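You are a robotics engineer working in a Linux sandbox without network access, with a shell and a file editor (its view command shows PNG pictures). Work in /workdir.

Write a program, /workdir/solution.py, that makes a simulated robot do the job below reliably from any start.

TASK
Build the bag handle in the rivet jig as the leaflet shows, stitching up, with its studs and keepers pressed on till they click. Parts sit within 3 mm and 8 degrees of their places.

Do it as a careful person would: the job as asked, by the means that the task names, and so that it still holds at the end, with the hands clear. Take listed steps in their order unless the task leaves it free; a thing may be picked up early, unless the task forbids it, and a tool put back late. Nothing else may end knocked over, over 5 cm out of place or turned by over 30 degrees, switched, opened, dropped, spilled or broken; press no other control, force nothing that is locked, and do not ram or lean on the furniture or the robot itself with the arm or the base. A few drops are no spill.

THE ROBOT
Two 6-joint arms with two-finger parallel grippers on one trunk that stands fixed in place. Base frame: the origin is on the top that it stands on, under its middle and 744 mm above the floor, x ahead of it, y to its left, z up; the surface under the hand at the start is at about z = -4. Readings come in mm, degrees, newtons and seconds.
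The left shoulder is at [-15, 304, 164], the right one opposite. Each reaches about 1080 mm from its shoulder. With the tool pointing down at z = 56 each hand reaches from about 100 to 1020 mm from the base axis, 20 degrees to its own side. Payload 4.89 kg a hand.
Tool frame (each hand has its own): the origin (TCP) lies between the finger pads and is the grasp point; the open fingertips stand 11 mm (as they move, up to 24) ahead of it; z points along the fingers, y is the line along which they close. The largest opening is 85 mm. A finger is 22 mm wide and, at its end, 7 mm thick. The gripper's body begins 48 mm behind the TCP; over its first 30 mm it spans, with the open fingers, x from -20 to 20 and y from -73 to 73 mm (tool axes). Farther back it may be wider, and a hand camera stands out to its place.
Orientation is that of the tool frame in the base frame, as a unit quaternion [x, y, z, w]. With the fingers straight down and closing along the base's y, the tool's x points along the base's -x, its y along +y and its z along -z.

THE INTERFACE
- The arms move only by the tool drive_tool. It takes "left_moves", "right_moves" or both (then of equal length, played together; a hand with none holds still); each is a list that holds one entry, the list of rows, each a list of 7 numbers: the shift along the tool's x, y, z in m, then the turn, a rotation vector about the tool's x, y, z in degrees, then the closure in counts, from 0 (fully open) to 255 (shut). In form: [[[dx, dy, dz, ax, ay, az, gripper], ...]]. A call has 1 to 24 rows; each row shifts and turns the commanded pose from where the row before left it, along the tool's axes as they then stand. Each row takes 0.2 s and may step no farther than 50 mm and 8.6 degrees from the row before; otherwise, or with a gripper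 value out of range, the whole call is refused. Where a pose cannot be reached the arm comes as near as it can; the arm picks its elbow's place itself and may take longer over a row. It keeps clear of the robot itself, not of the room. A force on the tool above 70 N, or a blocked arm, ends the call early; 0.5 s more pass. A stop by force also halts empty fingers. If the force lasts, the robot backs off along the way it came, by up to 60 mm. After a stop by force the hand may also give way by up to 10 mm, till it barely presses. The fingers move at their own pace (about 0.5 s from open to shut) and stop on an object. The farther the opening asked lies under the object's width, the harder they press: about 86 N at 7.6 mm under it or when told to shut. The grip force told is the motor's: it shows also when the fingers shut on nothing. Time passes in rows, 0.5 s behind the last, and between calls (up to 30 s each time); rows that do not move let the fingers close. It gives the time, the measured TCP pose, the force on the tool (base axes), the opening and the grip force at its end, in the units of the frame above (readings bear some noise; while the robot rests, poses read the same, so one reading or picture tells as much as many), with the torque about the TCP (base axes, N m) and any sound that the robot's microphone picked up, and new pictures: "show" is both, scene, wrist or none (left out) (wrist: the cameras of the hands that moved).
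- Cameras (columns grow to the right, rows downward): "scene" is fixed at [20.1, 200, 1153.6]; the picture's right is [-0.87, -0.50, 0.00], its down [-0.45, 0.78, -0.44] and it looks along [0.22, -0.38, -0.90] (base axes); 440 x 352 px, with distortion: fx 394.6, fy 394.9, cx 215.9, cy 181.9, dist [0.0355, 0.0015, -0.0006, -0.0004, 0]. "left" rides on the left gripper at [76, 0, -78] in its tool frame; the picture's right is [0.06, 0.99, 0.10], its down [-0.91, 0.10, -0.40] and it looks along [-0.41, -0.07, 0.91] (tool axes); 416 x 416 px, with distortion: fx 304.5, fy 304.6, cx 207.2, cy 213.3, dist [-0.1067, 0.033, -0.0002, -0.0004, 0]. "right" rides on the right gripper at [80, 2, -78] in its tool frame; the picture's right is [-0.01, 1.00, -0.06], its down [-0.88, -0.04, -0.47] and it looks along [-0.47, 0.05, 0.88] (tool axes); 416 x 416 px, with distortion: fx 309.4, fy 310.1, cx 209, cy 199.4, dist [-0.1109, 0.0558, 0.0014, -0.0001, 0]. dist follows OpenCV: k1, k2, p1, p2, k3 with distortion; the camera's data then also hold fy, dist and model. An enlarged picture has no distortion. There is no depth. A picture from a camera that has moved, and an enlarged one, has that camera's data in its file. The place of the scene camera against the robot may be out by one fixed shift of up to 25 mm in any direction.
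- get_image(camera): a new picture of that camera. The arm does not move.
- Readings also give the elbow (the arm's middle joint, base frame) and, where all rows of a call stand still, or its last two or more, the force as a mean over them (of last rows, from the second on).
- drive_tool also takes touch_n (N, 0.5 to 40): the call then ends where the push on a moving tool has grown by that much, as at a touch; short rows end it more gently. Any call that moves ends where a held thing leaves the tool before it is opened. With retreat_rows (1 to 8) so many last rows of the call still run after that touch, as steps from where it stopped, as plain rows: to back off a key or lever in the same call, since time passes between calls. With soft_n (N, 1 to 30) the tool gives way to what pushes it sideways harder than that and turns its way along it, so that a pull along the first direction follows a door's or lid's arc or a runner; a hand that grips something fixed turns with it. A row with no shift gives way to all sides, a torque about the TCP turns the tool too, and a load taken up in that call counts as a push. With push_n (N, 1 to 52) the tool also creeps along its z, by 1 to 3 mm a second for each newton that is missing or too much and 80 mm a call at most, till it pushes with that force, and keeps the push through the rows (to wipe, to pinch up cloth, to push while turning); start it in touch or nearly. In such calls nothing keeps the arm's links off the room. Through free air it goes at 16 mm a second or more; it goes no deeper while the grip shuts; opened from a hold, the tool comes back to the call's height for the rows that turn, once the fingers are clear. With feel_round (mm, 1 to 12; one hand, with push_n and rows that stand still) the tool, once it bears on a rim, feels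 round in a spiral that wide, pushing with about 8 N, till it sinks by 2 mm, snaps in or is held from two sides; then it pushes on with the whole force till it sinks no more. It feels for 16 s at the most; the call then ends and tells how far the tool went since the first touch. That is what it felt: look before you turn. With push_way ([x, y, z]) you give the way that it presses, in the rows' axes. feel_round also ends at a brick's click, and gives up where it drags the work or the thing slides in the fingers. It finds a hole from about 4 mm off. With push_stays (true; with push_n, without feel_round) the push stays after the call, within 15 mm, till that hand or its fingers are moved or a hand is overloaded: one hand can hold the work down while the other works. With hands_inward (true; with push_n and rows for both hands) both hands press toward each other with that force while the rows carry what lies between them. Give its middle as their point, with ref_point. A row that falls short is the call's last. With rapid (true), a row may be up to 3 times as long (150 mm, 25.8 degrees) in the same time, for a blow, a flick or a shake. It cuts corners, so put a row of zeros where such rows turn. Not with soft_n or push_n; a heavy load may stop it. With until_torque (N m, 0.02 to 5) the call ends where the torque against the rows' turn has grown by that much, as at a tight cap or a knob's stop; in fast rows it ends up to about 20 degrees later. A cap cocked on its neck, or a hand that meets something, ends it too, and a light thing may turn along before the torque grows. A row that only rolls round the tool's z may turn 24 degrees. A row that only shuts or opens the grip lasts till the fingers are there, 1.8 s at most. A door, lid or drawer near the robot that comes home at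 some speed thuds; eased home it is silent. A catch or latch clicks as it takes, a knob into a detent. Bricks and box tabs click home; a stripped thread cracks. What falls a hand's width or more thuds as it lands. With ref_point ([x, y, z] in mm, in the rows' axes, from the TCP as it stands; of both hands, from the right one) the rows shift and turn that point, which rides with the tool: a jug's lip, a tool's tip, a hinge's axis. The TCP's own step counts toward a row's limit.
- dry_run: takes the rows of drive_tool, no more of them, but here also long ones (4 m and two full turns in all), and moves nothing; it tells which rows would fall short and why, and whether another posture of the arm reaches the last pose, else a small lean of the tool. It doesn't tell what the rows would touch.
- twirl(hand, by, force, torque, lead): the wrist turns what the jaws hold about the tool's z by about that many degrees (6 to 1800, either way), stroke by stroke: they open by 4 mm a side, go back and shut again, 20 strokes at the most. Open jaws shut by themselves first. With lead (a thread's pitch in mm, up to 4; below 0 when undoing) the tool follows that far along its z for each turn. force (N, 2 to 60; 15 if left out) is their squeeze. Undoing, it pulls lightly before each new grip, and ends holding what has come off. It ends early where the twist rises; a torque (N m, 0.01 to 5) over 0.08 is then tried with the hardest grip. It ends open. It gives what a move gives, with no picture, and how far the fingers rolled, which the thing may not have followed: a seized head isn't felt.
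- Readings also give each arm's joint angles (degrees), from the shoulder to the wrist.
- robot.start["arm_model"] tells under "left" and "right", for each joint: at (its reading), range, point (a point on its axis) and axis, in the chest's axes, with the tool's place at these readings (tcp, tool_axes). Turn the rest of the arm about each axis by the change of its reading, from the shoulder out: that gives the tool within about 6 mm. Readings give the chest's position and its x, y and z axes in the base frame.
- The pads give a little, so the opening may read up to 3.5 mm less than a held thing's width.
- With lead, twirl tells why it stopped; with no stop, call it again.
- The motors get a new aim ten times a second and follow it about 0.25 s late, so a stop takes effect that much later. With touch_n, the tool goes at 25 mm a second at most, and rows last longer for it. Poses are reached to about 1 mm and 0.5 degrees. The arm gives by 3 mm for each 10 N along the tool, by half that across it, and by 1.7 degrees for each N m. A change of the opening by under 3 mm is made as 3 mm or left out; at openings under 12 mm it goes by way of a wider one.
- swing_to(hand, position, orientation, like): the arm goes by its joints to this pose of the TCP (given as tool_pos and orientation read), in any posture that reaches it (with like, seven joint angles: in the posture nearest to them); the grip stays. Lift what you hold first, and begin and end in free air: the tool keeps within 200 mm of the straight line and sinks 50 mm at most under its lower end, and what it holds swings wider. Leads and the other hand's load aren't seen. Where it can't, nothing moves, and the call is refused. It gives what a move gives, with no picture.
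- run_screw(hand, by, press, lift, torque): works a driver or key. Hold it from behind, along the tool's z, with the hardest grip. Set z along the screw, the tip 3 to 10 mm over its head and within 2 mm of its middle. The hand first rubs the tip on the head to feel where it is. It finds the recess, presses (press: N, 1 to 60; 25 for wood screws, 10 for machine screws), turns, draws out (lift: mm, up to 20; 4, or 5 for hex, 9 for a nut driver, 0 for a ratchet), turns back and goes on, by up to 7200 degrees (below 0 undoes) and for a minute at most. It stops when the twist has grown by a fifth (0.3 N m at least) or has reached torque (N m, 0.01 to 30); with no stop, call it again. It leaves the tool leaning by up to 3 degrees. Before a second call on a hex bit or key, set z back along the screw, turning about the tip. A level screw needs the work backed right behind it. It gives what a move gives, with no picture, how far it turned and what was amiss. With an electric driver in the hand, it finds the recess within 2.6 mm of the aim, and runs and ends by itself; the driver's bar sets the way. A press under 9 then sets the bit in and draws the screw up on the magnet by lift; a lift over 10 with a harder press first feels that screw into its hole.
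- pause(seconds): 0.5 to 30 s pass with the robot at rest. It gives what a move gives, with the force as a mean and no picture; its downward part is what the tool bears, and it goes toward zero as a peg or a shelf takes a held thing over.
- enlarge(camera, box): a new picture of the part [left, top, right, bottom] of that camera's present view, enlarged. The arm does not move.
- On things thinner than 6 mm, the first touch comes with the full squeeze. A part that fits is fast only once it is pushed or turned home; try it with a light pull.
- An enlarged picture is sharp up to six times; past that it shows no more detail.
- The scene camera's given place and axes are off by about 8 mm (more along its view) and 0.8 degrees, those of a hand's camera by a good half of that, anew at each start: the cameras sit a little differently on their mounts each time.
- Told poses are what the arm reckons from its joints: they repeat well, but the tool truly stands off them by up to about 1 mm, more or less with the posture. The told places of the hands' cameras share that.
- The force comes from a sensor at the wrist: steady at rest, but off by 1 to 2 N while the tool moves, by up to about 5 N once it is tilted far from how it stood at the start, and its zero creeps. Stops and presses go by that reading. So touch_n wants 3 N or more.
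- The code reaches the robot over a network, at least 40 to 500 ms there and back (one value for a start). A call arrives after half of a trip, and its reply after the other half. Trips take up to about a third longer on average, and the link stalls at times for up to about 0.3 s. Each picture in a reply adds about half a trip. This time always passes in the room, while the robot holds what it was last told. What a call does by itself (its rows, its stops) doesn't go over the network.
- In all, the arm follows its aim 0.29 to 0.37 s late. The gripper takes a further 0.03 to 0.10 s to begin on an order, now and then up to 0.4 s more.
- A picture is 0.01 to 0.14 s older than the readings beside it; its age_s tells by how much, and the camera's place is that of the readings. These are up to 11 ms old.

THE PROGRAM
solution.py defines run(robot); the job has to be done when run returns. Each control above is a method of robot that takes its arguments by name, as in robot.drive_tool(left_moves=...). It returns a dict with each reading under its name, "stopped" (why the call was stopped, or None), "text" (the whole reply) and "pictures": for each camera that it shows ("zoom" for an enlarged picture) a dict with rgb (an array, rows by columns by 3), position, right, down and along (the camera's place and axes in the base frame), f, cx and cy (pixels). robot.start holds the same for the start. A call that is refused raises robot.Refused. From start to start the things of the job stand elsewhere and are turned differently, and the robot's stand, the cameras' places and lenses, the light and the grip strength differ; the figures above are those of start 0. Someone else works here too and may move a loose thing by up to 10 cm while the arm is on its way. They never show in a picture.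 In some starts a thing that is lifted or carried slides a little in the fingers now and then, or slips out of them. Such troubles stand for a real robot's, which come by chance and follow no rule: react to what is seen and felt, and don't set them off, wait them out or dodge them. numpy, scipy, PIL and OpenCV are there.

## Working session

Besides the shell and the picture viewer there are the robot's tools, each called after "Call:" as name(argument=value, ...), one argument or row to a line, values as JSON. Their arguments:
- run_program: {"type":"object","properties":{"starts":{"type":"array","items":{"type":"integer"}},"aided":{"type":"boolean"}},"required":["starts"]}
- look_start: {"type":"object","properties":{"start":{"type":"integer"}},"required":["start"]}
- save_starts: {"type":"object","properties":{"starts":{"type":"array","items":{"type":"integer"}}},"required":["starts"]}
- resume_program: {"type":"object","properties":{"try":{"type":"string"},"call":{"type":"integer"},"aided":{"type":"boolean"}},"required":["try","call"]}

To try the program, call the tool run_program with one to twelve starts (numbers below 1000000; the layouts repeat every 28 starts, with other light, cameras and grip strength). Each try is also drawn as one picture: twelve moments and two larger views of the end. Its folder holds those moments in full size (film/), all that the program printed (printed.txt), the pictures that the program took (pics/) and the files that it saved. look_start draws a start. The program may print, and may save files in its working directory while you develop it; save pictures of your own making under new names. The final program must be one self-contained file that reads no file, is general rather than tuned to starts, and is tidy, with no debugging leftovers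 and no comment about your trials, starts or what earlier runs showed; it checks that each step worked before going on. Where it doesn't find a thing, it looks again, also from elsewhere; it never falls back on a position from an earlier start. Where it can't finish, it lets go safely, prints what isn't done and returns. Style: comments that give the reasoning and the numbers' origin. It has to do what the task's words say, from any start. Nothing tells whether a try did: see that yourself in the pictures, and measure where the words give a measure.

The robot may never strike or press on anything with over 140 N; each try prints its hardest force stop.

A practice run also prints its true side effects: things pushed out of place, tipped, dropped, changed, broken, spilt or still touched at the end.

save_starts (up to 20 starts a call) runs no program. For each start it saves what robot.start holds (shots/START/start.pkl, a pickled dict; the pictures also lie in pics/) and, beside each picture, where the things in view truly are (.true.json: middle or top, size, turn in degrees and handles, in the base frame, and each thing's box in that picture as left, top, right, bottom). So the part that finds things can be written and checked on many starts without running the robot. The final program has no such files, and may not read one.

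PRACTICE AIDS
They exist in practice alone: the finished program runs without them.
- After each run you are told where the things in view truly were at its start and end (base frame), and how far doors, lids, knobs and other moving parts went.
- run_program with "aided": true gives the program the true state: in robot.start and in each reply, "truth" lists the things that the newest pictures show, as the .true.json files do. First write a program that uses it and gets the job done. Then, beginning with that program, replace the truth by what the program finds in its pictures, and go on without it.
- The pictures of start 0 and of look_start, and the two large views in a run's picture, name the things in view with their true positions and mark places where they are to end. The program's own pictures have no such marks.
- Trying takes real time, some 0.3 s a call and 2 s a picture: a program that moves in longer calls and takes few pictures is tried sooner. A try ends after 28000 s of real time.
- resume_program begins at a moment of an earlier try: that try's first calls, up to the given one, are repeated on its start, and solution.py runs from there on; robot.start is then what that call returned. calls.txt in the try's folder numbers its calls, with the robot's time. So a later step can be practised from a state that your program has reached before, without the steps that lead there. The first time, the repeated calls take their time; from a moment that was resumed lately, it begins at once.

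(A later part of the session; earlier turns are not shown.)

```bash
cd /workdir && ls && wc -l src/* && cat src/80_take.py
```

```text
__pycache__
dev
out
pics
runs
shots
solution.py
src
src_v1
src_v2
start0
    81 src/10_head.py
    29 src/15_debug.py
    85 src/20_kin.py
   124 src/30_pic.py
    86 src/40_leaflet.py
   151 src/42_jig.py
   134 src/44_parts.py
   132 src/46_spot.py
   141 src/48_fit.py
   311 src/50_hand.py
   165 src/60_cell.py
   222 src/70_find.py
   375 src/80_take.py
   231 src/90_build.py
    24 src/95_run.py
  2291 total
# ---------------------------------------------------------------------------------------------
# Picking up and setting down
# ---------------------------------------------------------------------------------------------
Grasp = collections.namedtuple("Grasp", "hand grip yaw tilt roll")
APPROACH = 55.0  # the hand waits this far back from a grasp while it looks at the part
RELEASE = 8.0  # the fingers open by this much to let go
SEEN, CLEARLY_SEEN = 0.53, 0.72  # a true fit finds 0.6 to 1 of its edges, a false one about 0.3
DEPTH_DOUBT = 0.12  # depth hardly shows, so a cocked or raised fit has to be this much better
STEEP = 16  # a stud or post that was taken with more lean than this is gripped anew


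def grasp_pose(part, grasp, stock):
    """A grasp's tool pose, the opening on the way there, and how far both pads pass its point."""
    grip, level = grasp.grip, turn("z", part.yaw) if part.lie else part.R
    R, width = aim(grasp.yaw, grasp.tilt, grasp.roll), grip.width * part.scale
    lying = part.seen_from(part.p, level)
    point = lying.at(grip.point)
    room = point[2] - lying.foot() - grip.z * part.scale
    # Tilted pads (22 mm wide) have to hold it nearer their low corner to reach 3 mm past the point.
    sin, cos = abs(R[2, 0]) + 1e-6, -R[2, 2]
    aside = np.clip(grip.shown + np.sign(grasp.tilt) * max(11 - (room - 3 * cos) / sin, 0), -7.5, 7.5)
    past = (room - 11 * sin - aside * R[2, 0]) / cos
    p = part.p + level @ (point - aside * R[:, 0] + (past - fingertip(width)) * R[:, 2])
    bite, R = room - width / 2 * abs(R[2, 1]), level @ R
    opening = 2 * np.abs((part.at(np.vstack(part.kind.bodies)) - p) @ R[:, 1]).max() + grip.spare
    # On the handle the fingers must stop at the layer below, or they would lift it too. Elsewhere
    # they have to bear on the ground a little, or they would ride up on the leather's thin edge.
    ground = stock.ground([part.at(grip.point)])[0] - stock.jig.table
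    sunk = grasp.hand.jig.table + ground - min(lowest_tip(p, R, width), lowest_tip(p, R, opening))
    lift = max(sunk + (0.7 if not part.kind.holes else 0 if ground > 2 * PLATE_TOP else -1.2), 0)
    return p + lift * UP, R, opening, bite - max(lift, sunk)


def lowest_tip(p, R, opening):
    half = opening / 2 + 7
    return (corners((-11, 11), (-half, half), [fingertip(opening)]) @ R.T + p)[:, 2].min()


def pose_for(held, goal):
    """The tool pose that brings a held part to the goal."""
    R = goal.R @ held.R.T
    return goal.p - R @ held.p, R


def crowding(p, R, opening, neighbours):
    """0 if fingers and hand stay 5 mm off the neighbours; more, the nearer they come."""
    near = np.c_[(neighbours[:, :3] - p) @ R, neighbours[:, 3]]
    x, y, z, radius = near.T
    # The pads as boxes of 22 by 8 by 30 mm, and the rest of the hand as balls.
    outside = np.abs([x, np.abs(y) - opening / 2 - 4, z + 15 - fingertip(opening)]).T - (11, 4, 15)
    pads = np.linalg.norm(outside.clip(0), axis=1) + outside.max(1).clip(None, 0) - radius
    room = min(pads.min(), gap(np.delete(gripper_balls(round(opening)), (7, 10), 0), near))
    return 6 * max(5 - room, 0) + 30 * max(-room, 0)


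def grasps(part, stock, failed):
    """Yields ways to take the part, the easiest first, each with where the other arm should be."""
    per_degree = 3 if part.kind.holes > 1 else 1  # a strip could pivot in a corner grip
    # Leaning sideways sets the pads askew: that is for a part which lies right beside an arm.
    rolls = [0] if part.kind.round and not part.lie else [0, 8, -8, 14, -14]
    leans = sorted((per_degree * abs(tilt) + 4 * abs(roll), tilt, roll)
                   for tilt in range(-40, 41, 8) for roll in rolls)
    found, neighbours = [], stock.neighbours(part)
    for effort, tilt, roll in leans:
        while found and found[0][0] < effort:
            yield found.pop(0)[1:]
        for hand, grip in itertools.product(stock.place.hands, part.kind.lies[part.lie]):
            for yaw in () if grip.tilt and effort else grip.yaws:
                grasp = Grasp(hand, grip, yaw, grip.tilt + tilt, roll)
                p, R, opening, bite = grasp_pose(part, grasp, stock)
                cost, rest = hand.trouble([(p, R), (p - APPROACH * R[:, 2], R)], opening)
                if cost < np.inf:
                    cost += effort + grip.bother + crowding(p, R, opening, neighbours)
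                    cost += 60 * max(1.5 - bite, 0)
                    cost += 50 * sum(apart(p, old_p) < 25 and angle_between(R, old_R) < 15
                                     for old_p, old_R in failed)
                    found.append((cost, grasp, rest))
        found.sort(key=lambda option: option[0])
    yield from (option[1:] for option in found)


def fit_as_expected(view, part):
    """The fit of a part that lies the way it was sighted, some millimetres from that place."""
    strip = part.kind.holes > 1
    turns = range(-3, 4) if strip else [0] if part.kind.round and not part.lie else range(-15, 16, 3)
    level = turn("z", part.yaw)
    seed = view.search([part.turned(turn("z", angle) @ part.R) for angle in turns],
                       level.T[:2], (45, 6) if strip else (9, 9))[0]
    return view.refine(seed, level, (9, 9, 3 if part.kind.holes else 0.3, 0.05, 0.05,
                                     9 if len(turns) > 1 else 0.05))


def fit_as_stray(view, part, levels):
    """The best fits of a part that may have been moved or have fallen, and lie on any face."""
    kind = part.kind
    if kind.holes > 1:
        ways = itertools.product(range(-4, 5, 2), range(-12, 13, 4))
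    elif kind.holes:
        ways = itertools.product(np.r_[-24:25:8, 156:205:8], (-20, -10, 0, 10, 20))
    else:
        ways = [(yaw, lie) for lie in kind.lies for yaw in (
            range(0, 360, 15) if lie % 180 else [0] if kind.round else range(-90, 90, 12))]
    poses = [part.turned(turn("z", part.yaw + yaw) @ turn("y", lie)) for yaw, lie in ways]
    seeds = view.search([pose.moved((level - pose.foot()) * UP) for pose in poses for level in levels],
                        turn("z", part.yaw).T[:2], (45 if kind.holes > 1 else 20, 20))
    if not kind.holes:  # give each face its chance
        seeds = [seed for lie in kind.lies
                 for seed in [seed for seed in seeds if seed.lie == lie][:32 // len(kind.lies)]]

    def fitted(seed):
        rolled = 8 if seed.name == "stud" and seed.lie else 1
        doubt, fit = (9, 9, 3, 3, 4, 9) if kind.holes else (9, 9, 0.6, 1, rolled, 9), seed
        for _ in range(4):  # the seeds are coarse, and each round moves them by a millimetre or so
            fit = view.refine(fit, turn("z", seed.yaw), doubt, prior=seed)
        return fit

    return map(fitted, seeds[:12 if kind.holes else 32])


def inspect(hand, part, stock, stray):
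    """The part as a close-up of its sighting shows it."""
    def judged(fit):
        fit.trust -= stock.oddness(fit)
        # The steel jig's bar, pockets and guides have much the same outlines as the parts.
        if fit.kind.holes:
            coloured = (dyed(view.picture, fit, fit.name)
                        or fit.name == "black" and dyed(view.picture, fit, "flesh"))
        else:
            coloured = fit.name == "stud" or not hand.jig.covers(fit.p) or view.brassy(fit)
        if not (coloured and (fit.kind.holes > 1 or view.picture.shows(fit.middle(), 15))):
            fit.trust = 0.0
        # A stud's sides mirror the table and may not show. The surer signs are the rims of its
        # base, which make up a third of its edges, or else the glint on its dome.
        if fit.name == "stud" and view.facing(fit) < -SHOWS_RIMS:
            fit.trust += fit.trust - 2 / 3
        elif fit.name == "stud":
            fit.trust += 0.1 * (not fit.lie) - 0.2 * (not view.glinting(fit))
        return fit

    def merit(fit):
        """Among so many poses one is bound to fit a little better than the expected by chance."""
        return (fit.trust + 0.06 * (fit is found) + 0.15 * (not (stray or fit.lie))
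                - DEPTH_DOUBT * (fit.lie == COCKED))

    view = Edges(keep("hover", hand.zoom(part.box(22 if stray else 14)), part=(part.name, part.p, part.R, part.scale), stray=stray, built=[(b.name, b.p, b.R, b.scale) for b in stock.built.values()]), part)
    found = judged(fit_as_expected(view, part))
    first = found.trust
    if stray or found.trust < CLEARLY_SEEN:
        found = max(found, *map(judged, fit_as_stray(view, part, stock.levels(part))), key=merit)
    if part.kind.holes > 1:  # a strip also fits fairly well one hole farther on
        found = max(found, *(judged(fit_as_expected(view, found.moved(shift * found.R[:, 0])))
                             for shift in (-80, 80)), key=merit)
    if part.name == "stud" and view.glinting(found):  # however it lies, it is there
        found.trust += 0.15
    LOG[-1]["fit"] = (found.name, found.p, found.R, found.scale, found.trust)
    note("inspect", len(LOG) - 1, part.name, found.p, found.p - part.p, "yaw", wrap(found.yaw - part.yaw), "slant", found.slant, "trust", first, found.trust, "stray" * stray)
    return found


def look_in_hand(hand):
    """Update the pose of the held part, which may have slid in the pads. Returns the picture."""
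    part = hand.held.moved(hand.p, hand.R)
    view = Edges(keep("held", hand.zoom(part.box(8)), part=(part.name, part.p, part.R, part.scale)), part)
    askew = 0.3 + 40 * abs(hand.held.R[1, 2])  # the pads may have pulled it square
    found = view.refine(part, hand.R, (1, 1, 0.5, askew, 1.5 if part.kind.holes else 0.4, 0.5))
    first = found.trust
    if found.trust < CLEARLY_SEEN:
        pivot = hand.p + (fingertip(hand.opening) - 3) * hand.R[:, 2]
        swung = [part.seen_from(pivot, hand.R).moved(pivot, hand.R @ turn("y", angle))
                 for angle in range(-15, 16, 3)]
        slid = [view.refine(seed, hand.R, (3, 1, 1.5, askew, 5, 0.5), prior=part)
                for seed in view.search(swung, hand.R.T[::2], (7, 3))[:5]]
        found = max(found, *slid, key=lambda fit: fit.trust + 0.08 * (fit is found))
    LOG[-1]["fit"] = (found.name, found.p, found.R, found.scale, found.trust)
    found = found.seen_from(hand.p, hand.R)
    note("held", len(LOG) - 1, found.p, found.p - hand.held.p, Rotation.from_matrix(found.R @ hand.held.R.T).as_rotvec(degrees=True), "trust", first, found.trust, "w", hand.opening)
    if found.trust > SEEN:
        hand.hold(found)
    return view.picture


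def let_go(hand):
    hand.hold(None)
    hand.squeeze(hand.opening + RELEASE)
    hand.back_off(24, pace=7)


def drag_from_jig(hand, part, point):
    """Slide a strip away from the jig, under the shut fingertips. Returns it as it should lie."""
    across = heading(hand.jig.yaw + 90)
    shift, R = 25 * np.sign((point - hand.jig.middle) @ across) * across, aim(bearing(-hand.R[:, 0]))
    hand.back_off(15, pace=7)
    hand.drive([(point + (fingertip(0) + 12) * UP, R)], 5, 0, rest=3)
    if hand.drive([(hand.p - 18 * UP, R)], 2, touch_n=4):
        hand.drive([(hand.p + shift, R)], 3, push_n=5)
    note("DRAG", hand.p - point, hand.force)
    return part.moved(shift)


class Picker:
    """Takes loose parts from the table, and puts them back."""

    def __init__(self, place, stock):
        self.place, self.stock = place, stock
        self.hand = place.left  # the hand that last went for a part
        self.vacated = []  # parts as they lay before they were taken: these places are free
        self.failed = []  # tool poses at which a grasp came to nothing

    def hover(self, part, goals):
        """Bring a hand over the part, for a grasp that also suits one of the goals, or return None."""
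        for grasp, rest in itertools.islice(grasps(part, self.stock, self.failed), 80):
            hand, (p, R, opening, _) = grasp.hand, grasp_pose(part, grasp, self.stock)
            suits = self.regrips(part, grasp) or any(
                hand.trouble([pose_for(part.seen_from(p, R), goal)])[0] < 40 for goal in goals)
            # At 34 mm the camera sees past the fingers.
            if suits and hand.other.park(rest) \
                    and hand.travel(p - APPROACH * R[:, 2], R, max(opening, 34), then=[(p, R)]):
                note("hover", part.name, round(part.trust, 2), part.p, hand.name, grasp.grip.point[0], grasp.grip.width, grasp.grip.shown, tuple(map(int, grasp[2:])), "t", hand.reply["t"])
                self.hand = hand
                return grasp
        note("no grasp", part.name, part.p)
        return None

    def regrips(self, part, grasp):
        """Whether a part taken like this is first set down where there is room to take it better."""
        askew = abs(grasp.tilt) > STEEP or grasp.roll
        return not grasp.grip.final or askew and not part.kind.holes and any(
            apart(free.p, part.p) > 60 and not free.kind.holes for free in self.vacated)

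    def examine(self, sighting, goals):
        """The sighted part, seen from close by, and a grasp for it; None for what there is not."""
        part, stray = sighting, sighting in self.stock.strays
        for _ in range(4):  # a part that lies otherwise than sighted needs another grasp
            grasp = self.hover(part, goals) or self.hand.park() and self.hover(part, goals)
            if not grasp:
                return part, None
            expected, part = part, inspect(grasp.hand, part, self.stock, stray)
            if part.trust < SEEN:
                break
            if np.linalg.norm(part.p - expected.p) < 15 and angle_between(part.R, expected.R) < 20 \
                    and grasp.hand.feasible([grasp_pose(part, grasp, self.stock)[:2]]):
                return part, grasp
            stray |= bool(part.lie)
        return None, None

    def find(self, name, goals):
        """A part of this kind and a grasp, with that hand right over it."""
        out_of_reach = []
        for _ in range(25):
            sighting = self.stock.best(name)
            part, grasp = self.examine(sighting, goals)
            if grasp:
                self.stock.sightings += out_of_reach  # they may yet suit another seat
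                return part, grasp
            if part:
                out_of_reach.append(sighting)
                continue
            if sighting.trust < 1:  # it was not merely expected there: something looks like it
                self.stock.refuted.append(sighting)
            if sighting.trust > 0.6 and sighting not in self.stock.strays:
                self.stock.look_round(sighting)  # someone may have moved it
        raise Failed(f"no {KINDS[name].title} was found within reach")

    def grip(self, part, grasp):
        """Close on the part and lift it."""
        hand, width = grasp.hand, grasp.grip.width * part.scale
        p, R, opening, _ = grasp_pose(part, grasp, self.stock)
        self.failed.append((p, R))
        touched = (hand.drive([(p - 18 * R[:, 2], R)], 5, opening, rest=1, touch_n=8)
                   or hand.drive([(p, R)], 5, touch_n=6))
        if touched: note("  bumped", hand.p - p, hand.force)
        if np.linalg.norm(hand.p - p) > 3.8:  # a touch near the end is the ground under the part
            if part.kind.holes > 1 and hand.jig.covers(p, 35) and part.p[2] < hand.jig.middle[2] - 4:
                part = drag_from_jig(hand, part, part.at(grasp.grip.point))
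            elif touched:
                half = hand.opening / 2 + 4
                tips = corners([0], (-half, half), [fingertip(hand.opening) + 4]) @ R.T + hand.p
                self.stock.in_the_way.append(np.c_[tips, (6, 6)])
            raise Mishap(part, "could not be got between the fingers")
        # A light grip, of about 25 N: a harder one would squeeze a thin post out of the fingertips.
        hand.squeeze(width - min(3, 0.35 * width))
        held = part.seen_from(hand.p, hand.R)
        note("  grip", hand.p - p, "w", hand.opening - width, hand.reply[hand.name + "_grip_force"], hand.force, held.p)
        if not hand.gripping or abs(hand.opening - width) > (2 if grasp.grip.final else 4):
            raise Mishap(part, "was not gripped as planned")
        self.failed.pop()
        hand.hold(held.moved((0, -held.at(grasp.grip.point)[1], 0)))  # closing centres it
        hand.rise(8, pace=4)
        hand.drive([(p + 40 * UP - 27 * R[:, 2], R)], shift=20)

    def take(self, name, goals):
        """Pick up a part of this kind, the right way up. Returns the hand that holds it."""
        for regrips in range(10):
            part, grasp = self.find(name, goals)
            self.stock.forget(part)
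            self.grip(part, grasp)
            if not (part.lie or grasp.hand.jig.covers(part.box(), 10).any()):
                self.vacated.append(part)
            if grasp.grip.final and regrips or not self.regrips(part, grasp):
                return grasp.hand
            # Righted to within 10 degrees, a part drops onto its foot, and from less of a height.
            righted = min(grasp.tilt + part.slant - 10, RIGHTING[1])
            self.set_down(grasp.hand.held.R.T if part.kind.holes
                          else aim(0, righted) if grasp.grip.tilt else grasp.hand.R)
        raise Failed(f"the {KINDS[name].title} could not be stood upright")

    def turn_over(self):
        """Pass the held strip to the other hand, which takes it from its other face."""
        giver, taker, dice = self.hand, self.hand.other, self.stock.dice
        over = giver.held.turned(giver.held.R @ turn("x", 180))
        grips = [grip._replace(z=-5, spare=20) for grip in over.kind.lies[0][:3]
                 if np.linalg.norm(over.at(grip.point)) > 65]
        options = []
        for _ in range(12000):  # few poses suit both arms, so many are tried, high over the table
            p = dice.uniform((150, -300, 200), (550, 300, 600))
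            R = Rotation.from_quat(dice.normal(size=4)).as_matrix()
            offer, after = giver.posture(p, R), giver.posture(p - 90 * R[:, 2], R)
            if giver.at_ease(offer, None) and giver.at_ease(after, None):
                offer.body = giver.body(offer)
                grasp = Grasp(taker, grips[dice.integers(len(grips))], dice.choice(ALONG), 0, 0)
                p, R, *_ = grasp_pose(over.moved(p, R), grasp, self.stock)
                wait = taker.posture(p - 70 * R[:, 2], R)
                if taker.at_ease(wait, offer) and taker.at_ease(taker.posture(p, R), None):
                    cost, rest = giver.trouble([(offer.p, offer.R)])
                    cost += p[2] / 20 + sum(abs(arm.numbers[4] - 90) for arm in (offer, wait)) / 5
                    options.append((cost, rest, offer, after, grasp, wait, p))
        note("turn over", len(options))
        for cost, rest, offer, after, grasp, wait, p in sorted(options, key=lambda option: option[0]):
            if cost < np.inf and taker.park(rest) \
                    and giver.travel(offer.p, offer.R, then=[(after.p, after.R)]) \
                    and taker.travel(wait.p, wait.R, 45, then=[(p, wait.R)]):
                part = over.moved(giver.p, giver.R)
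                touched = taker.drive([grasp_pose(part, grasp, self.stock)[:2]], 5, rest=1, touch_n=8)
                keep("handover", taker.snap())
                if not touched:
                    taker.squeeze(giver.opening - 3)
                note("  handover", offer.numbers, wait.numbers, touched, taker.opening, taker.force, giver.force)
                if not touched and taker.gripping:
                    let_go(giver)
                    giver.back_off(50, pace=20)
                    taker.hold(part.seen_from(taker.p, taker.R))
                    self.hand = taker
                    return
                taker.drive([(wait.p, wait.R)], 10, 45)

    def set_down(self, lean):
        """Put the held part where a part lay before, the hand turned from `lean` about the vertical."""
        hand, held = self.hand, self.hand.held
        neighbours, options = self.stock.neighbours(), []
        for free in self.vacated:
            if free.kind.holes != held.kind.holes or flat_gap(free.balls(), neighbours) < 5:
                continue
            # Laid the other way round, a tab would be tipped off its rest by its ring.
            for yaw in np.add(free.yaw, {0: ANY_YAW, 1: [0]}.get(held.kind.holes, ALONG)):
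                R = turn("z", yaw) @ lean
                load = held.moved(np.zeros(3), R)
                p = at_height(free.middle() - load.middle(),
                              free.foot() - min(load.foot(), lowest_tip(0, R, hand.opening)))
                cost, rest = hand.trouble([(p, R), (p + APPROACH * UP, R)])
                # Near the jig both hands reach it from all sides, if nothing lies close by.
                cost += crowding(p, R, 45, neighbours) + apart(free.p, hand.jig.middle) / 20
                cost += max(80 - flat_gap(free.balls(), np.vstack([neighbours, MAST[:2]])), 0) / 3
                options.append((cost, rest, p, R))
        for cost, rest, p, R in sorted(options, key=lambda option: option[0])[:30]:
            if cost < np.inf and hand.other.park(rest) \
                    and hand.travel(p + APPROACH * UP, R, then=[(p, R)]):
                break
        hand.drive([(at_height(hand.p, hand.jig.table + 10), hand.R)], 3, touch_n=4)
        part = held.moved(hand.p, hand.R)
        note("set down", part.name, part.p, part.slant, len(options), hand.reply["t"])
        let_go(hand)
        self.stock.expect(part)
        self.stock.focus_on(part.p, 80)
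```

```bash
cd /workdir && cat dev/mis.sh dev/n.sh dev/show.py dev/mk.sh dev/main_y.py; ls runs | tail -20
```

```text
#!/bin/bash
# mis.sh RUN before after [max lines]
grep -v "no way\|^  dry" /workdir/runs/$1/notes.txt | grep -B${2:-5} -A${3:-0} "MISHAP" | sed -E 's/ +/ /g; s/([0-9]\.[0-9])[0-9]( |\])/\1\2/g; s/\[ /[/g; s/ \]/]/g' | cut -c1-170 | head -${4:-70}
#!/bin/bash
# n.sh RUN pattern after [before]
grep -v "no way\|^  dry" /workdir/runs/$1/notes.txt | grep -m1 -B${4:-0} -A$3 "$2" | sed -E 's/ +/ /g; s/([0-9]\.[0-9])[0-9]( [-0-9]|\]| \])/\1\2/g; s/\[ /[/g; s/ \]/]/g' | cut -c1-150
exec(open('/workdir/dev/common.py').read())
size=int(sys.argv[1]); ims=[];lab=[]
for a in sys.argv[2:]:
    if '_' in a: (s,log),=logs(a); continue
    i=int(a); e=log[i]; P=pic_of(e)
    if 'fit' in e: f=Part(*e['fit']); ims.append(draw(Edges(P,f),f,size))
    else: ims.append(np.uint8(255*(cv2.resize(P.rgb,(size,size),interpolation=cv2.INTER_AREA)/255.)**.7))
    lab.append(f"{s[9:]}:{i} {e['tag']}")
tile(ims,min(len(ims),1600//size),labels=lab)
#!/bin/bash
# mk.sh main.py : build solution.py from the parts plus a main
cd /workdir; cat src/*.py $1 > solution.py; python3 -m py_compile solution.py
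_run = run
def run(robot):
    global QUIET
    QUIET = True
    try:
        _run(robot)
    finally:
        pickle.dump(LOG, open('log.pkl', 'wb')); pickle.dump(TRACE, open('trace.pkl', 'wb')); open('notes.txt', 'w').write('\n'.join(NOTES) + '\n')
039_start10
039_start13
039_start16
039_start4
040_start200
040_start201
040_start202
040_start203
040_start204
040_start205
041_start202
042_start202
043_start205
043_start206
043_start207
043_start208
043_start209
043_start210
043_start211
043_start212
```

```bash
cd /workdir && cat src/10_head.py src/44_parts.py src/70_find.py src/90_build.py src/95_run.py
```

```text
"""Build the bag handle in the rivet jig, as the leaflet shows.

The leaflet tells which long strip goes underneath. Both hand cameras are then calibrated on the
jig's empty pockets, because the holes leave less than a millimetre of play and the told camera
places are several millimetres off. Each part is spotted from afar, measured in a close-up just
before it is gripped and again in the fingers, and let down by touch. Posts and leather count as
fitted once a picture shows them in their seats, studs and keepers once they are heard to click.
A part that was moved, fell or lies the wrong way up is looked for, righted and fitted anew.

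Lengths are in mm, angles in degrees and forces in newtons; poses (p, R) are in the base frame.
"""
import collections
import contextlib
import functools
import itertools
import math

import cv2
import numpy as np
from scipy import linalg, ndimage, optimize
from scipy.spatial import ConvexHull
from scipy.spatial.distance import cdist
from scipy.spatial.transform import Rotation

UP = np.array([0.0, 0.0, 1.0])
Blob = collections.namedtuple("Blob", "middle length width yaw area whole")


class Failed(Exception):
    """A step that could not be done; the text says which."""


class Mishap(Exception):
    """Something went wrong with a part (given as last known), so its step has to begin again."""

    def __init__(self, part, what):
        super().__init__(f"the {part.kind.title} {what}")
        self.part = part


def turn(axis, degrees):
    return cv2.Rodrigues(np.eye(3)["xyz".index(axis)] * math.radians(degrees))[0]


def aim(yaw, tilt=0.0, roll=0.0):
    """Tool orientation: camera facing `yaw`, fingers down, then swung forward and sideways."""
    return turn("z", yaw) @ turn("x", roll) @ turn("y", -tilt) @ np.diag([-1.0, 1.0, -1.0])


def heading(degrees):
    return np.array([math.cos(math.radians(degrees)), math.sin(math.radians(degrees)), 0.0])


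def bearing(vector):
    return math.degrees(math.atan2(vector[1], vector[0]))


def wrap(degrees, period=360.0):
    return (degrees + period / 2) % period - period / 2


def at_height(point, z):
    return np.array([point[0], point[1], z], float)


def apart(a, b):
    """Distance seen from above."""
    return float(np.hypot(a[0] - b[0], a[1] - b[1]))


def angle_between(a, b):
    return np.degrees(Rotation.from_matrix(a.T @ b).magnitude())


def descend(cost, start, steps):
    """Downhill simplex from `start`, its first strides being `steps`."""
    simplex = np.vstack([start, start + np.diag(steps)])
    return optimize.minimize(cost, start, method="Nelder-Mead", options=dict(
        initial_simplex=simplex, xatol=0.01 * min(np.abs(steps)), fatol=np.inf, maxfev=500))


# ---------------------------------------------------------------------------------------------
# The parts
# ---------------------------------------------------------------------------------------------
def lathe(*profile):
    """Corners of a round body, from (radius, height) pairs."""
    return np.array([radius * heading(angle) + z * UP
                     for radius, z in profile for angle in range(0, 360, 10)])


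def leather(title, start, end, holes, places, *other_grips):
    """A piece of the 25 mm wide leather, whose ends are rounded."""
    slab = np.vstack([lathe((5, 0), (5, LEATHER))[::3] + centre
                      for centre in corners((start + 5, end - 5), (-7.5, 7.5), [0])])
    rims = [(lathe((HOLE_RADIUS, LEATHER)) + (x, 0, 0), 1) for x in holes]
    grips = [Grip(25, ALONG, (x, 0, 3), -2, abs(x) / 3) for x in places]
    return Kind(title, [slab], rims, {0: [*grips, *other_grips]}, len(holes))


def metal(width, yaws, height, z=0, bother=0, shown=0, final=True):
    """A grip, and the same with either edge of the pads, for where there is little room."""
    return [Grip(width, yaws, (0, 0, height), z, bother + 20 * (aside != shown), aside, 0, final)
            for aside in (shown, 7, -7)]


def toppled(width, height, yaws, other_width, other_yaws):
    """Grips that right a fallen part, and others that merely move it to where there is room."""
    righting = [Grip(width, yaws, (0, 0, height), 0, less, 0, RIGHTING[0] + less, False)
                for less in (0, 10, 20)]
    return (righting + metal(width, ALONG, height, bother=70, final=False)
            + metal(other_width, other_yaws, height, bother=95, final=False))


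# A part's frame has its origin under its middle (a tab's: under its hole) and x along the handle.
# A grip meets `width` round `point` with the hand turned by one of `yaws` and leaning by `tilt`.
# The fingertips end `z` over the ground, and the point lies `shown` mm toward the camera in the
# pads. `bother` ranks the grips; only in a `final` one can the part be fitted. The fingers come
# down `spare` mm wider than the part.
Grip = collections.namedtuple("Grip", "width yaws point z bother shown tilt final spare",
                              defaults=(0, 0, True, 11))
# A kind's convex pieces, the rims that show from above (1) or below (-1), and its grips for each
# way in which it can lie: a turn about its y axis in degrees, 0 being upright.
Kind = collections.namedtuple("Kind", "title bodies rims lies holes round", defaults=(0, False))
LEATHER, HOLE_RADIUS = 3.5, 3.7
# The least and most brightness, warmth and redness of the leather in a close-up, against the jig's
# grey steel. The stitched strip is black on its stitched face only; its other face is bare flesh.
DYES = {"beige": ((-0.8, 0.24, 0.03), (1, 0.75, 0.3)), "core": ((-2, 0.4, 0.42), (0, 2, 2)),
        "black": ((-3, -0.2, -0.12), (-0.5, 0.13, 0.12)), "tab": ((-2, 0.3, 0.22), (-0.1, 1.5, 0.8)),
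        "flesh": ((-0.9, 0.13, 0), (0.3, 0.35, 0.2))}
RING = corners((30, 66), (-19, 19), (-3, 8))  # the box round a tab's ring and its loop
ALONG, ACROSS, ANY_YAW = (0, 180), (90, 270), range(0, 360, 20)
RIGHTING = (-60, 40)  # the hand can lean this far before its plug or its camera nears the table
COCKED = 14  # the lean of a post that has one side up on its pocket's rim
STRIP_GRIPS = (0, 75, -75, 100, -100)  # clear of the rest's rails and of the jig's guides
DOME = [(7.5 * x, 6.2 + 6.3 * y) for x, y, _ in map(heading, range(0, 90, 12))]
KINDS = {
    # A fallen post rests on its flange and its tip; only the flange stands high enough to grip.
    "post": Kind("rivet post",
                 [lathe((6.4, 0), (6.5, 2.2)), lathe((2.9, 2.2), (2.9, 17.1), (1.5, 19.2))],
                 [(lathe((1.5, 19.2))[::2], 1)],
                 {0: metal(5.8, ANY_YAW, 10, z=4, shown=4),
                  COCKED: metal(5.8, ANY_YAW, 12, z=7, final=False),
                  104: toppled(13, 1, [0], 13, (35, 145, 215, 325))}, round=True),
    # A fallen stud comes to rest anywhere on its dome.
    "stud": Kind("dome stud", [lathe((7.5, 0), *DOME)],
                 [(lathe((4.1, 0)), -1), (lathe((7.5, 0)), -1)],
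                 {0: metal(15, ANY_YAW, 5, z=0.7), 180: toppled(15, 3.5, ANY_YAW, 15, ANY_YAW),
                  **dict.fromkeys(range(90, 180, 15), toppled(15, 3.5, [0], 14, ANY_YAW))},
                 round=True),
    # Held across, a keeper cannot be pushed home: the fingers would meet the handle first.
    "keeper": Kind("keeper", [np.vstack([corners((-5.8, 5.8), (-15.8, 15.8), (9, 11)),
                                         corners((-5.2, 5.2), (-15.2, 15.2), [11.6])]),
                              corners((-5.8, 5.8), (-15.8, -13.2), (0, 9)),
                              corners((-5.8, 5.8), (13.2, 15.8), (0, 9))], [],
                   {0: metal(32, ALONG, 8, z=3) + metal(12, ACROSS, 10, 6.5, 45, final=False),
                    90: toppled(32, 6, [0], 11.6, ACROSS),
                    180: toppled(32, 6, ALONG, 12, ACROSS)}),
    # A tab is held where the fingers pass the outer guides. If it has fallen alongside something,
    # it is first fetched lengthwise, with one finger in its ring.
    "tab": leather("ring tab", -22, 37.5, [0], [-8],
                   Grip(59.5, ACROSS, (7.75, 0, 3), -2, 60, final=False, spare=4.5)),
    "core": leather("core strip", -90, 90, POCKETS[1:4], STRIP_GRIPS[:3]),
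    "beige": leather("beige strip", -145, 145, POCKETS, STRIP_GRIPS),
    "black": leather("stitched strip", -145, 145, POCKETS, STRIP_GRIPS),
}


class Part:
    """A part at a pose, with the trust (0 to 1) that it is really there."""

    def __init__(self, name, p, R, scale, trust=1.0):
        self.name, self.p, self.R, self.scale, self.trust = name, p, R, scale, trust
        self.kind, self.yaw = KINDS[name], bearing(R[:, 1]) - 90
        self.slant = math.degrees(math.acos(np.clip(R[2, 2], -1, 1)))
        self.lie = min(self.kind.lies, key=lambda lie: abs(lie - self.slant))

    def at(self, points):
        return self.p + self.scale * np.asarray(points) @ self.R.T

    def moved(self, p, R=np.eye(3)):
        """The same part in the frame in which its present frame has the pose (p, R)."""
        return Part(self.name, p + R @ self.p, R @ self.R, self.scale, self.trust)

    def seen_from(self, p, R):
        return self.moved(-p @ R, R.T)

    def bounds(self):
        points = np.vstack(self.kind.bodies)
        return points.min(0), points.max(0)

    def middle(self):
        return self.at(np.mean(self.bounds(), 0))

    def foot(self):
        return self.at(np.vstack(self.kind.bodies))[:, 2].min()

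    def turned(self, R):
        """The part with another orientation, its middle staying where it is."""
        turned = Part(self.name, self.p, R, self.scale, self.trust)
        return turned.moved(self.middle() - turned.middle())

    def box(self, spare=0.0):
        low, high = self.bounds()
        return self.at(corners(*zip(low - (spare, spare, 0), high + (spare, spare, 0))))

    def balls(self):
        """Balls that fill it, in rows along its length."""
        low, high = self.bounds()
        radius = max(min(high - low) / 2, 5)
        spans = [np.linspace(-half, half, math.ceil(half / 7.5) + 1)
                 for half in ((high - low) / 2 - radius).clip(0)]
        centres = self.at((low + high) / 2 + corners(*spans))
        return np.c_[centres, np.full(len(centres), radius * self.scale)]


# ---------------------------------------------------------------------------------------------
# Keeping track of the loose parts
# ---------------------------------------------------------------------------------------------
REST_HEIGHT = 18.0  # of the rests on which the leather lies, to about 2 mm
POST_HEIGHT = 16.0  # above the bar


def overlap(one, other):
    return flat_gap(one.balls(), other.balls()) < -3


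def on_robot(point):
    """Whether a place is on the feet of the arms or the mast, whose bolts pass for small parts."""
    return (apart(point, (0, 0)) < 65 or point[0] < 10
            or np.abs(np.abs(point[:2]) - ARM_FOOT[:2]).max() < 92)


class Stock:
    """Where loose parts have been sighted, and how often each bit of the table has been seen."""

    def __init__(self, place):
        self.place, self.jig = place, place.left.jig
        self.sightings, self.refuted = [], []
        self.built = {}  # the parts that are in place, by their seats
        self.in_the_way = [self.jig.balls()]
        self.upset = False  # once something has gone wrong, parts may also lie on the jig
        self.strays = set()  # the sightings made since then: these parts may lie on any face
        self.missing = None  # the part that last went astray, as it was last known
        cells = corners(*(np.arange(low, high, 30) for low, high in TABLE.T), [place.table])
        self.cells = cells[place.on_table(cells, 20)]
        self.dice = np.random.default_rng(0)
        self.focus_on(self.jig.middle, 650)

    # -- what is known to be there

    def slabs(self):
        """The corners of the jig's plate and bar and of the leather on it, from the bottom up."""
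        return self.jig.slabs() + [part.box() for part in self.built.values() if part.kind.holes]

    def ground(self, points):
        """The height of the table, the jig or the handle under each point."""
        heights = np.full(len(points), self.jig.table)
        for slab in self.slabs():
            start, sides = slab[0, :2], slab[[2, 4], :2] - slab[0, :2]
            within = (np.asarray(points)[:, :2] - start) @ np.linalg.inv(sides)
            heights[((within > 0) & (within < 1)).all(1)] = slab[:, 2].max()
        return heights

    def levels(self, part):
        """The heights at which a part that was sighted here might rest."""
        around = part.middle() + corners(*[range(-24, 25, 8)] * 2, [0])
        levels = {part.foot(), *self.ground(np.vstack([around, part.balls()[:, :3]]))}
        levels.add(self.jig.table + PLATE_TOP)  # the boards of the rests are about as thick
        if part.kind.holes:
            levels.add(self.jig.table + REST_HEIGHT)
            if self.jig.covers(part.balls()[:, :3]).any():
                levels.add(self.jig.middle[2] + POST_HEIGHT)
        levels = sorted(levels)
        return [level for level, lower in zip(levels, [-np.inf] + levels) if level > lower + 1.5]

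    def oddness(self, part):
        """1 if a loose part cannot lie like this, in the air or inside something; 0 if it well may."""
        ground = self.ground(np.vstack([part.middle(), part.box(), part.balls()[:, :3]]))
        solid = [other.middle() for other in self.built.values()
                 if other.name == part.name or other.name == "stud" and not part.kind.holes]
        solid += [box.mean(0) for box in self.jig.fittings() if not part.kind.holes]
        # The rests, the posts and the arms' base plates are not counted as ground.
        raised = part.foot() - ground.max() - REST_HEIGHT * bool(part.kind.holes)
        if raised > 9 or part.middle()[2] + 4 < ground[0] \
                or any(apart(middle, part.middle()) < 7 for middle in solid):
            return 1.0
        sunk = ground[0] - part.foot() - POCKET_DEPTH * (part.name == "post")
        return 0.12 * (raised > 3 or sunk > 3 and not part.kind.holes)

    def neighbours(self, of=None):
        """Balls round the things that the fingers must miss when they go for a part."""
        loose = [part for name in KINDS for trust, part in self.likely(name)
                 if trust > 0.5 and not (of and overlap(of, part))]
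        return np.vstack(self.in_the_way + [part.balls() for part in (*loose, *self.built.values())])

    # -- sightings

    def paint_out_jig(self, view):
        """Give the jig and the handle the table's colour, so that only what lies on them shows."""
        def under(*bodies):
            return view.lay(np.float32(view.picture.cover(bodies))) > 0.5

        built = self.built.values()
        covered = under(*self.jig.fittings(), *(part.box() for part in built if not part.kind.holes),
                        *(part.at(RING) for part in built if part.name == "tab"))
        foreign = np.zeros_like(covered)
        for slab in reversed(self.slabs()):
            top = under(slab[1::2]) & view.seen & ~ndimage.binary_dilation(covered)
< truncated lines 309-389 >
...    farthest = min(200 + self.spread, 440)
        self.spread, self.least_trust = min(1.4 * self.spread, 650), 0.88 * self.least_trust
        for cell in self.dice.choice(cells, 90, p=worth / worth.sum()):
            for hand in place.hands:
                R = aim(self.dice.uniform(-180, 180), self.dice.triangular(-24, -24, 5))
                sight = self.dice.uniform(0.8, 1) * farthest * R @ hand.camera_axes[:, 2]
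                p, rest = hand.camera_at(cell - sight, R), hand.other.rests[0]
                if hand.clearance(hand.posture(p, R), rest) > ROOMY + 10 and p[0] > 50:
                    shown = place.unhidden(hand.preview(p, R), cells, rest)
                    busy = np.linalg.norm(hand.other.p - rest.p) < 20
                    views.append((worth[shown].sum() * (1.3 if busy else 1), hand, rest, p, R))
        for _, hand, rest, p, R in sorted(views, key=lambda view: -view[0])[:8]:
            if hand.other.park(rest) and hand.travel(p, R, WIDE_OPEN):
                picture = keep("survey", hand.snap(), built=[(b.name, b.p, b.R, b.scale) for b in self.built.values()])
                self.scan(picture)
                # A part at the edge of the view may be missed, so that counts as less of a look.
                self.looks += np.mean([place.unhidden(picture, self.cells + shift, hand.other.now)
                                       for shift in corners((-16, 16), (-16, 16), [10])], 0) ** 3
                note("view", len(LOG) - 1, hand.name, p, (self.looks < 1).sum(), "t", hand.reply["t"])
                break
        self.looks[wanted] += 0.15  # or places that no camera can see would be tried for ever

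    def look_round(self, part):
        """Look for a part that has gone astray."""
        self.upset, self.missing = True, part
        self.focus_on(part.middle(), 80 + np.ptp(part.box(), axis=0).max() / 2)
        self.look()
        self.look()

    def survey(self, wanted):
        """Look round until the wanted numbers of parts have been sighted well."""
        for _ in range(9):
            if all(sum(trust > 0.7 for trust, _ in self.likely(name)) >= count
                   for name, count in wanted.items()):
                break
            self.look()
        self.least_trust = 0.45

    def best(self, name):
        """Take the likeliest sighting of a kind off the list; for a poor one, look on first."""
        for _ in range(22):
            trust, part = (self.likely(name) + [(0, None)])[0]
            if trust > self.least_trust:
                self.sightings.remove(part)
                return part
            self.look()
        raise Failed(f"no {KINDS[name].title} was found")


# ---------------------------------------------------------------------------------------------
# Building
# ---------------------------------------------------------------------------------------------
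KIT = {"post": 5, "beige": 1, "black": 1, "core": 1, "tab": 2, "stud": 5, "keeper": 2}
OVER_POSTS = 34.0  # a part is brought over the bar this high: the posts stand 16 mm above it
# A part that has found its seat stops less than this above it (a stud or keeper rests on its
# catch, 1.5 mm high); one that has missed the post stops 4 mm high or more.
FOUND_SEAT = 3.5
FOUND_POCKET = 1.8  # likewise for a post, which stops 3 mm high on its pocket's rim
PRESSES = (12, 22, 32, 42, 50, 60)  # N: a push fit takes up to 49, and friction some more
# Where a part ends on the jig, from how far above that it is let down slowly, and its possible turns.
Seat = collections.namedtuple("Seat", "name along up lead yaws")


def seats(bottom, top):
    """The leaflet's steps."""
    return ([Seat("post", x, -POCKET_DEPTH, 7, ANY_YAW) for x in POCKETS]
            + [Seat(bottom, 0, 0, 22, ALONG), Seat("core", 0, LEATHER, 18, ALONG),
               Seat("tab", POCKETS[0], LEATHER, 18, (180,)), Seat("tab", POCKETS[4], LEATHER, 18, (0,)),
               Seat(top, 0, 2 * LEATHER, 15, ALONG)]
            + [Seat("stud", x, 3 * LEATHER, 11, ANY_YAW) for x in POCKETS]
            + [Seat("keeper", x, 3 * LEATHER - 9, 13, ALONG) for x in (-87.5, 87.5)])


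def seated(jig, seat):
    """The poses in which the part may sit."""
    return [Part(seat.name, jig.at((seat.along, 0, seat.up)), turn("z", jig.yaw + yaw), jig.scale)
            for yaw in seat.yaws]


def carry(hand, seat):
    """Bring the held part over its seat. Returns the pose in which it is to sit, or None."""
    options, over = [], (OVER_POSTS - seat.up) * UP
    for goal in seated(hand.jig, seat):
        p, R = pose_for(hand.held, goal)
        cost, rest = hand.trouble([(p, R), (p + over, R)])
        cost += 2 * crowding(p, R, hand.opening, hand.jig.guides())
        options.append((cost + crowding(p, R, hand.opening + RELEASE, hand.jig.guides()), goal, rest))
    for cost, goal, rest in sorted(options, key=lambda option: option[0]):
        p, R = pose_for(hand.held, goal)
        if cost < np.inf and hand.other.park(rest) and hand.travel(p + over, R, then=[(p, R)]):
            note("carry", seat.name, seat.along, "yaw", wrap(bearing(-R[:, 0]) - hand.jig.yaw), "cost", cost, min(o[0] for o in options))
            return goal
    return None


def lower(hand, seat, goal):
    """Let the held part down into its seat, feeling for it if need be."""
    limit = FOUND_POCKET if seat.name == "post" else FOUND_SEAT
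    for radius in (2, 3, 4):
        look_in_hand(hand)
        p, R = pose_for(hand.held, goal)
        if not hand.drive([(p + seat.lead * UP, R)], 5, rest=1, touch_n=8):
            hand.drive([(p - UP, R)], 1.5, touch_n=5)
        note("PLACE", seat.name, hand.p - p, hand.force)
        # A light touch does not tell whether a post is right down in its shallow pocket.
        short = hand.p[2] - p[2]
        if short < seat.lead and (seat.name == "post" or short > limit - 0.5):
            hand.press(8, rows=1, feel_round=radius)
            note("  felt", hand.p - p, hand.force)
        if hand.p[2] - p[2] < limit and (hand.snapped or apart(hand.p, p) < radius + 2.5):
            return
        hand.rise(seat.lead, pace=5)
        hand.drive([(p + (OVER_POSTS - seat.up) * UP, R)], 5)
    raise Mishap(goal, "does not go into its seat")


def press_till_click(hand):
    """Press no harder than it takes. Returns whether the part bore it all without a click."""
    heights = []
    for force in PRESSES:
        hand.press(min(force, 52), rows=6)
        if force > 52:  # more cannot be asked for, but the arm is a spring of 0.4 mm a newton
            hand.drive([(hand.p - 0.4 * (force - 52) * UP, hand.R)], 2, rest=3)
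        note("  press", force, hand.p, hand.force)
        heights.append(hand.p[2])
        sliding = heights[0] - heights[-1] > 4  # the catch itself gives by 1.5 mm
        if hand.snapped or sliding:
            break
    hand.press(4, rows=4)  # ease off, or the next move would start from the strained arm's aim
    note("  eased", hand.p, hand.force)
    return not (hand.snapped or sliding)


def press_in_grip(hand, goal):
    """Press on a keeper till it latches or slides in the pads. The hardest grip keeps it square."""
    hand.squeeze(hand.opening - 9)
    p, R = pose_for(hand.held, goal)
    # It latches within 3 mm of its place on the top strip, which has 1.5 mm of play either way.
    for shift in (0, -2.5, 2.5, 0):
        hand.drive([(hand.p + 4 * UP, R), (p + 5 * UP + shift * goal.R[:, 0], R)], 2, rest=1)
        hand.drive([(hand.p - 6 * UP, R)], 1.5, touch_n=5)
        if not press_till_click(hand):
            break


def press_with_fingertips(hand, goal):
    """Press home a stud or keeper that rests on its catch."""
    top = goal.at((0, 0, goal.bounds()[1][2])) + fingertip(0) * UP
    R = aim(bearing(-hand.R[:, 0]))
    hand.drive([(top + 14 * UP, R)])
    hand.squeeze(0)
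    touched = hand.drive([(top - 4 * UP, R)], 1.5, touch_n=4)
    note("  top", hand.p - top, hand.force)
    if touched and hand.p[2] - top[2] < 6:
        press_till_click(hand)
    hand.rise(25, pace=10)


def fit_in_seat(view, goal):
    """The best fit at a seat, of the part lying as it should or as it does when it has caught."""
    if goal.name == "post":
        doubts = {0: (3, 3, 0.7, 0.5, 0.5, 2), COCKED: (3, 3, 0.7, 3, 3, 2)}
        poses = [goal.turned(turn("z", yaw) @ turn("y", COCKED)).moved(POCKET_DEPTH / 2 * UP)
                 for yaw in range(0, 360, 30)] + [goal]
    else:  # only a long strip shows its height well; the others are tried at certain heights
        doubts = {0: (3, 3, 2 if goal.kind.holes == len(POCKETS) else 0.5, 0.3, 1, 2)}
        poses = [goal.turned(goal.R @ turn("z", yaw / goal.kind.holes)).moved(z * UP)
                 for yaw in (-3, 0, 3) for z in (0, 7, 14)]
    seeds = [goal, *view.search(poses, goal.R.T[:2], (3, 3))]
    return max((view.refine(seed, goal.R, doubts[seed.lie]) for seed in seeds),
               key=lambda fit: fit.trust - DEPTH_DOUBT * (fit.lie > 0 or fit.p[2] > goal.p[2] + 4))


def sits(hand, seat):
    """Whether a picture, from one side or another, shows the post or the leather in its seat."""
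    goal, facing = seated(hand.jig, seat)[0], bearing(-hand.R[:, 0])
    for yaws in ((0, 30, -30), (90, -90, 60, -60), (180, 150, 210)):
        if not hand.go_to_any(((goal.p + HOVER * UP, aim(facing + yaw)) for yaw in yaws), TIGHT, 45):
            hand.drive([(at_height(hand.p, goal.p[2] + HOVER), hand.R)], opening=45, rest=1)
        view = Edges(keep("check", hand.zoom(goal.box(8)), part=(goal.name, goal.p, goal.R, goal.scale)), goal)
        found = fit_in_seat(view, goal)
        LOG[-1]["fit"] = (found.name, found.p, found.R, found.scale, found.trust)
        note("check", len(LOG) - 1, seat.name, (found.p - goal.p) @ goal.R, "turn", angle_between(found.R, goal.R), found.slant, "trust", found.trust)
        # Of leather on the jig the edges on the shady side may not show, and the heights of its
        # ends are seen to 4 mm only. Lying on something, it has one end 6 mm high or more.
        shown = (found.trust > SEEN and view.brassy(found) if seat.name == "post"
                 else found.trust > 0.4 and dyed(view.picture, found, seat.name))
        raised = (found.box() - goal.box())[:, 2]
        if shown and found.lie:
            break
        if shown and apart(found.p, goal.p) < 2.2 and -3 < raised.min() and raised.max() < 5.5:
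            return True
    return False


class Builder:
    """Works through the leaflet's steps, beginning a step again when something goes wrong."""

    def __init__(self, place, order):
        self.stock = Stock(place)
        self.picker = Picker(place, self.stock)
        self.steps = seats(*order)

    def to_do(self):
        return [seat for seat in self.steps if seat not in self.stock.built]

    def check_layer(self, names):
        """Something that fell or was fetched from the jig may have upset what was built."""
        hand = self.picker.hand.other
        hand.other.park()
        for seat in self.stock.built:
            if seat.name in names and not sits(hand, seat):
                raise Mishap(self.stock.built.pop(seat), "is no longer in its seat")

    def fit(self, seat):
        goals, clicks = seated(self.stock.jig, seat), seat.name in ("stud", "keeper")
        hand, goal = self.picker.take(seat.name, goals), goals[0]
        picture = look_in_hand(hand)
        if seat.name == "black" and not dyed(picture, hand.held.moved(hand.p, hand.R), "black"):
            self.picker.turn_over()
            raise Mishap(goal, "lay with its stitching down")
        if self.stock.upset and seat.name in ("beige", "black"):  # about to cover a layer for good
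            self.check_layer(("core", "tab") if seat.up else ("post",))
        hand.snapped = False
        try:
            goal = carry(hand, seat) or hand.park() and carry(hand, seat)
            if not goal:
                raise Mishap(goals[0], "cannot be brought to the jig in this grip")
            lower(hand, seat, goal)
            if seat.name == "keeper" and not hand.snapped:
                press_in_grip(hand, goal)
        except Mishap as mishap:
            # A part that leaves the fingers over its seat may have dropped in, or snapped on.
            if hand.held or not (hand.snapped if clicks else apart(mishap.part.p, goal.p) < 10):
                raise
        let_go(hand)
        if seat.name == "stud" or seat.name == "keeper" and not hand.snapped:
            press_with_fingertips(hand, goal)
        if clicks:
            hand.rise(20)
            if not hand.snapped:
                raise Mishap(goal, "did not click on")
        elif not sits(hand, seat):
            raise Mishap(goal, "is not seen in its seat")
        self.stock.built[seat] = goal

    def recover(self, part):
        """Get the hand free after a mishap, and see where the part has got to."""
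        hand = self.picker.hand
        if hand.held:
            held = hand.held
            if part.kind.round:  # a lost one may be in the seat already, so look there first
                self.stock.expect(part)
            try:
                self.picker.set_down(held.R.T)
            except Mishap as mishap:
                self.recover(mishap.part)
            if part.name == held.name:
                return
        elif hand.opening < WIDE_OPEN - RELEASE:
            let_go(hand)
        self.stock.look_round(part)
        self.stock.expect(part)

    def build(self):
        self.stock.survey(KIT)
        mishaps = collections.Counter()
        while self.to_do():
            seat = self.to_do()[0]
            try:
                self.fit(seat)
            except Mishap as mishap:
                note("MISHAP", mishap, self.picker.hand.p, self.picker.hand.reply["t"])
                print(f"Trying again: {mishap}.")
                mishaps[seat] += 1
                self.recover(mishap.part)
                if mishaps[seat] > 11:
                    raise Failed(mishap) from None


def run(robot):
    place, builder = Workplace(robot), None
    try:
        order = place.read_leaflet()
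        jig = place.find_jig()
        for hand in place.hands:
            place.calibrate(hand, jig)
            jig = hand.jig
        builder = Builder(place, order)
        builder.build()
        print("The handle is built; all studs and keepers have clicked.")
    except (Failed, robot.Refused) as reason:
        missing = collections.Counter(seat.name for seat in builder.to_do()) if builder else KIT
        listed = ", ".join(f"{count} x {KINDS[name].title}" for name, count in missing.items())
        print(f"The handle is not finished: {reason}. Still to be fitted: {listed}.")
    for hand in place.hands:
        with contextlib.suppress(Mishap, robot.Refused):
            if hand.held:
                builder.picker.set_down(hand.held.R.T)
    for hand in place.hands:
        with contextlib.suppress(robot.Refused):
            hand.park()
```

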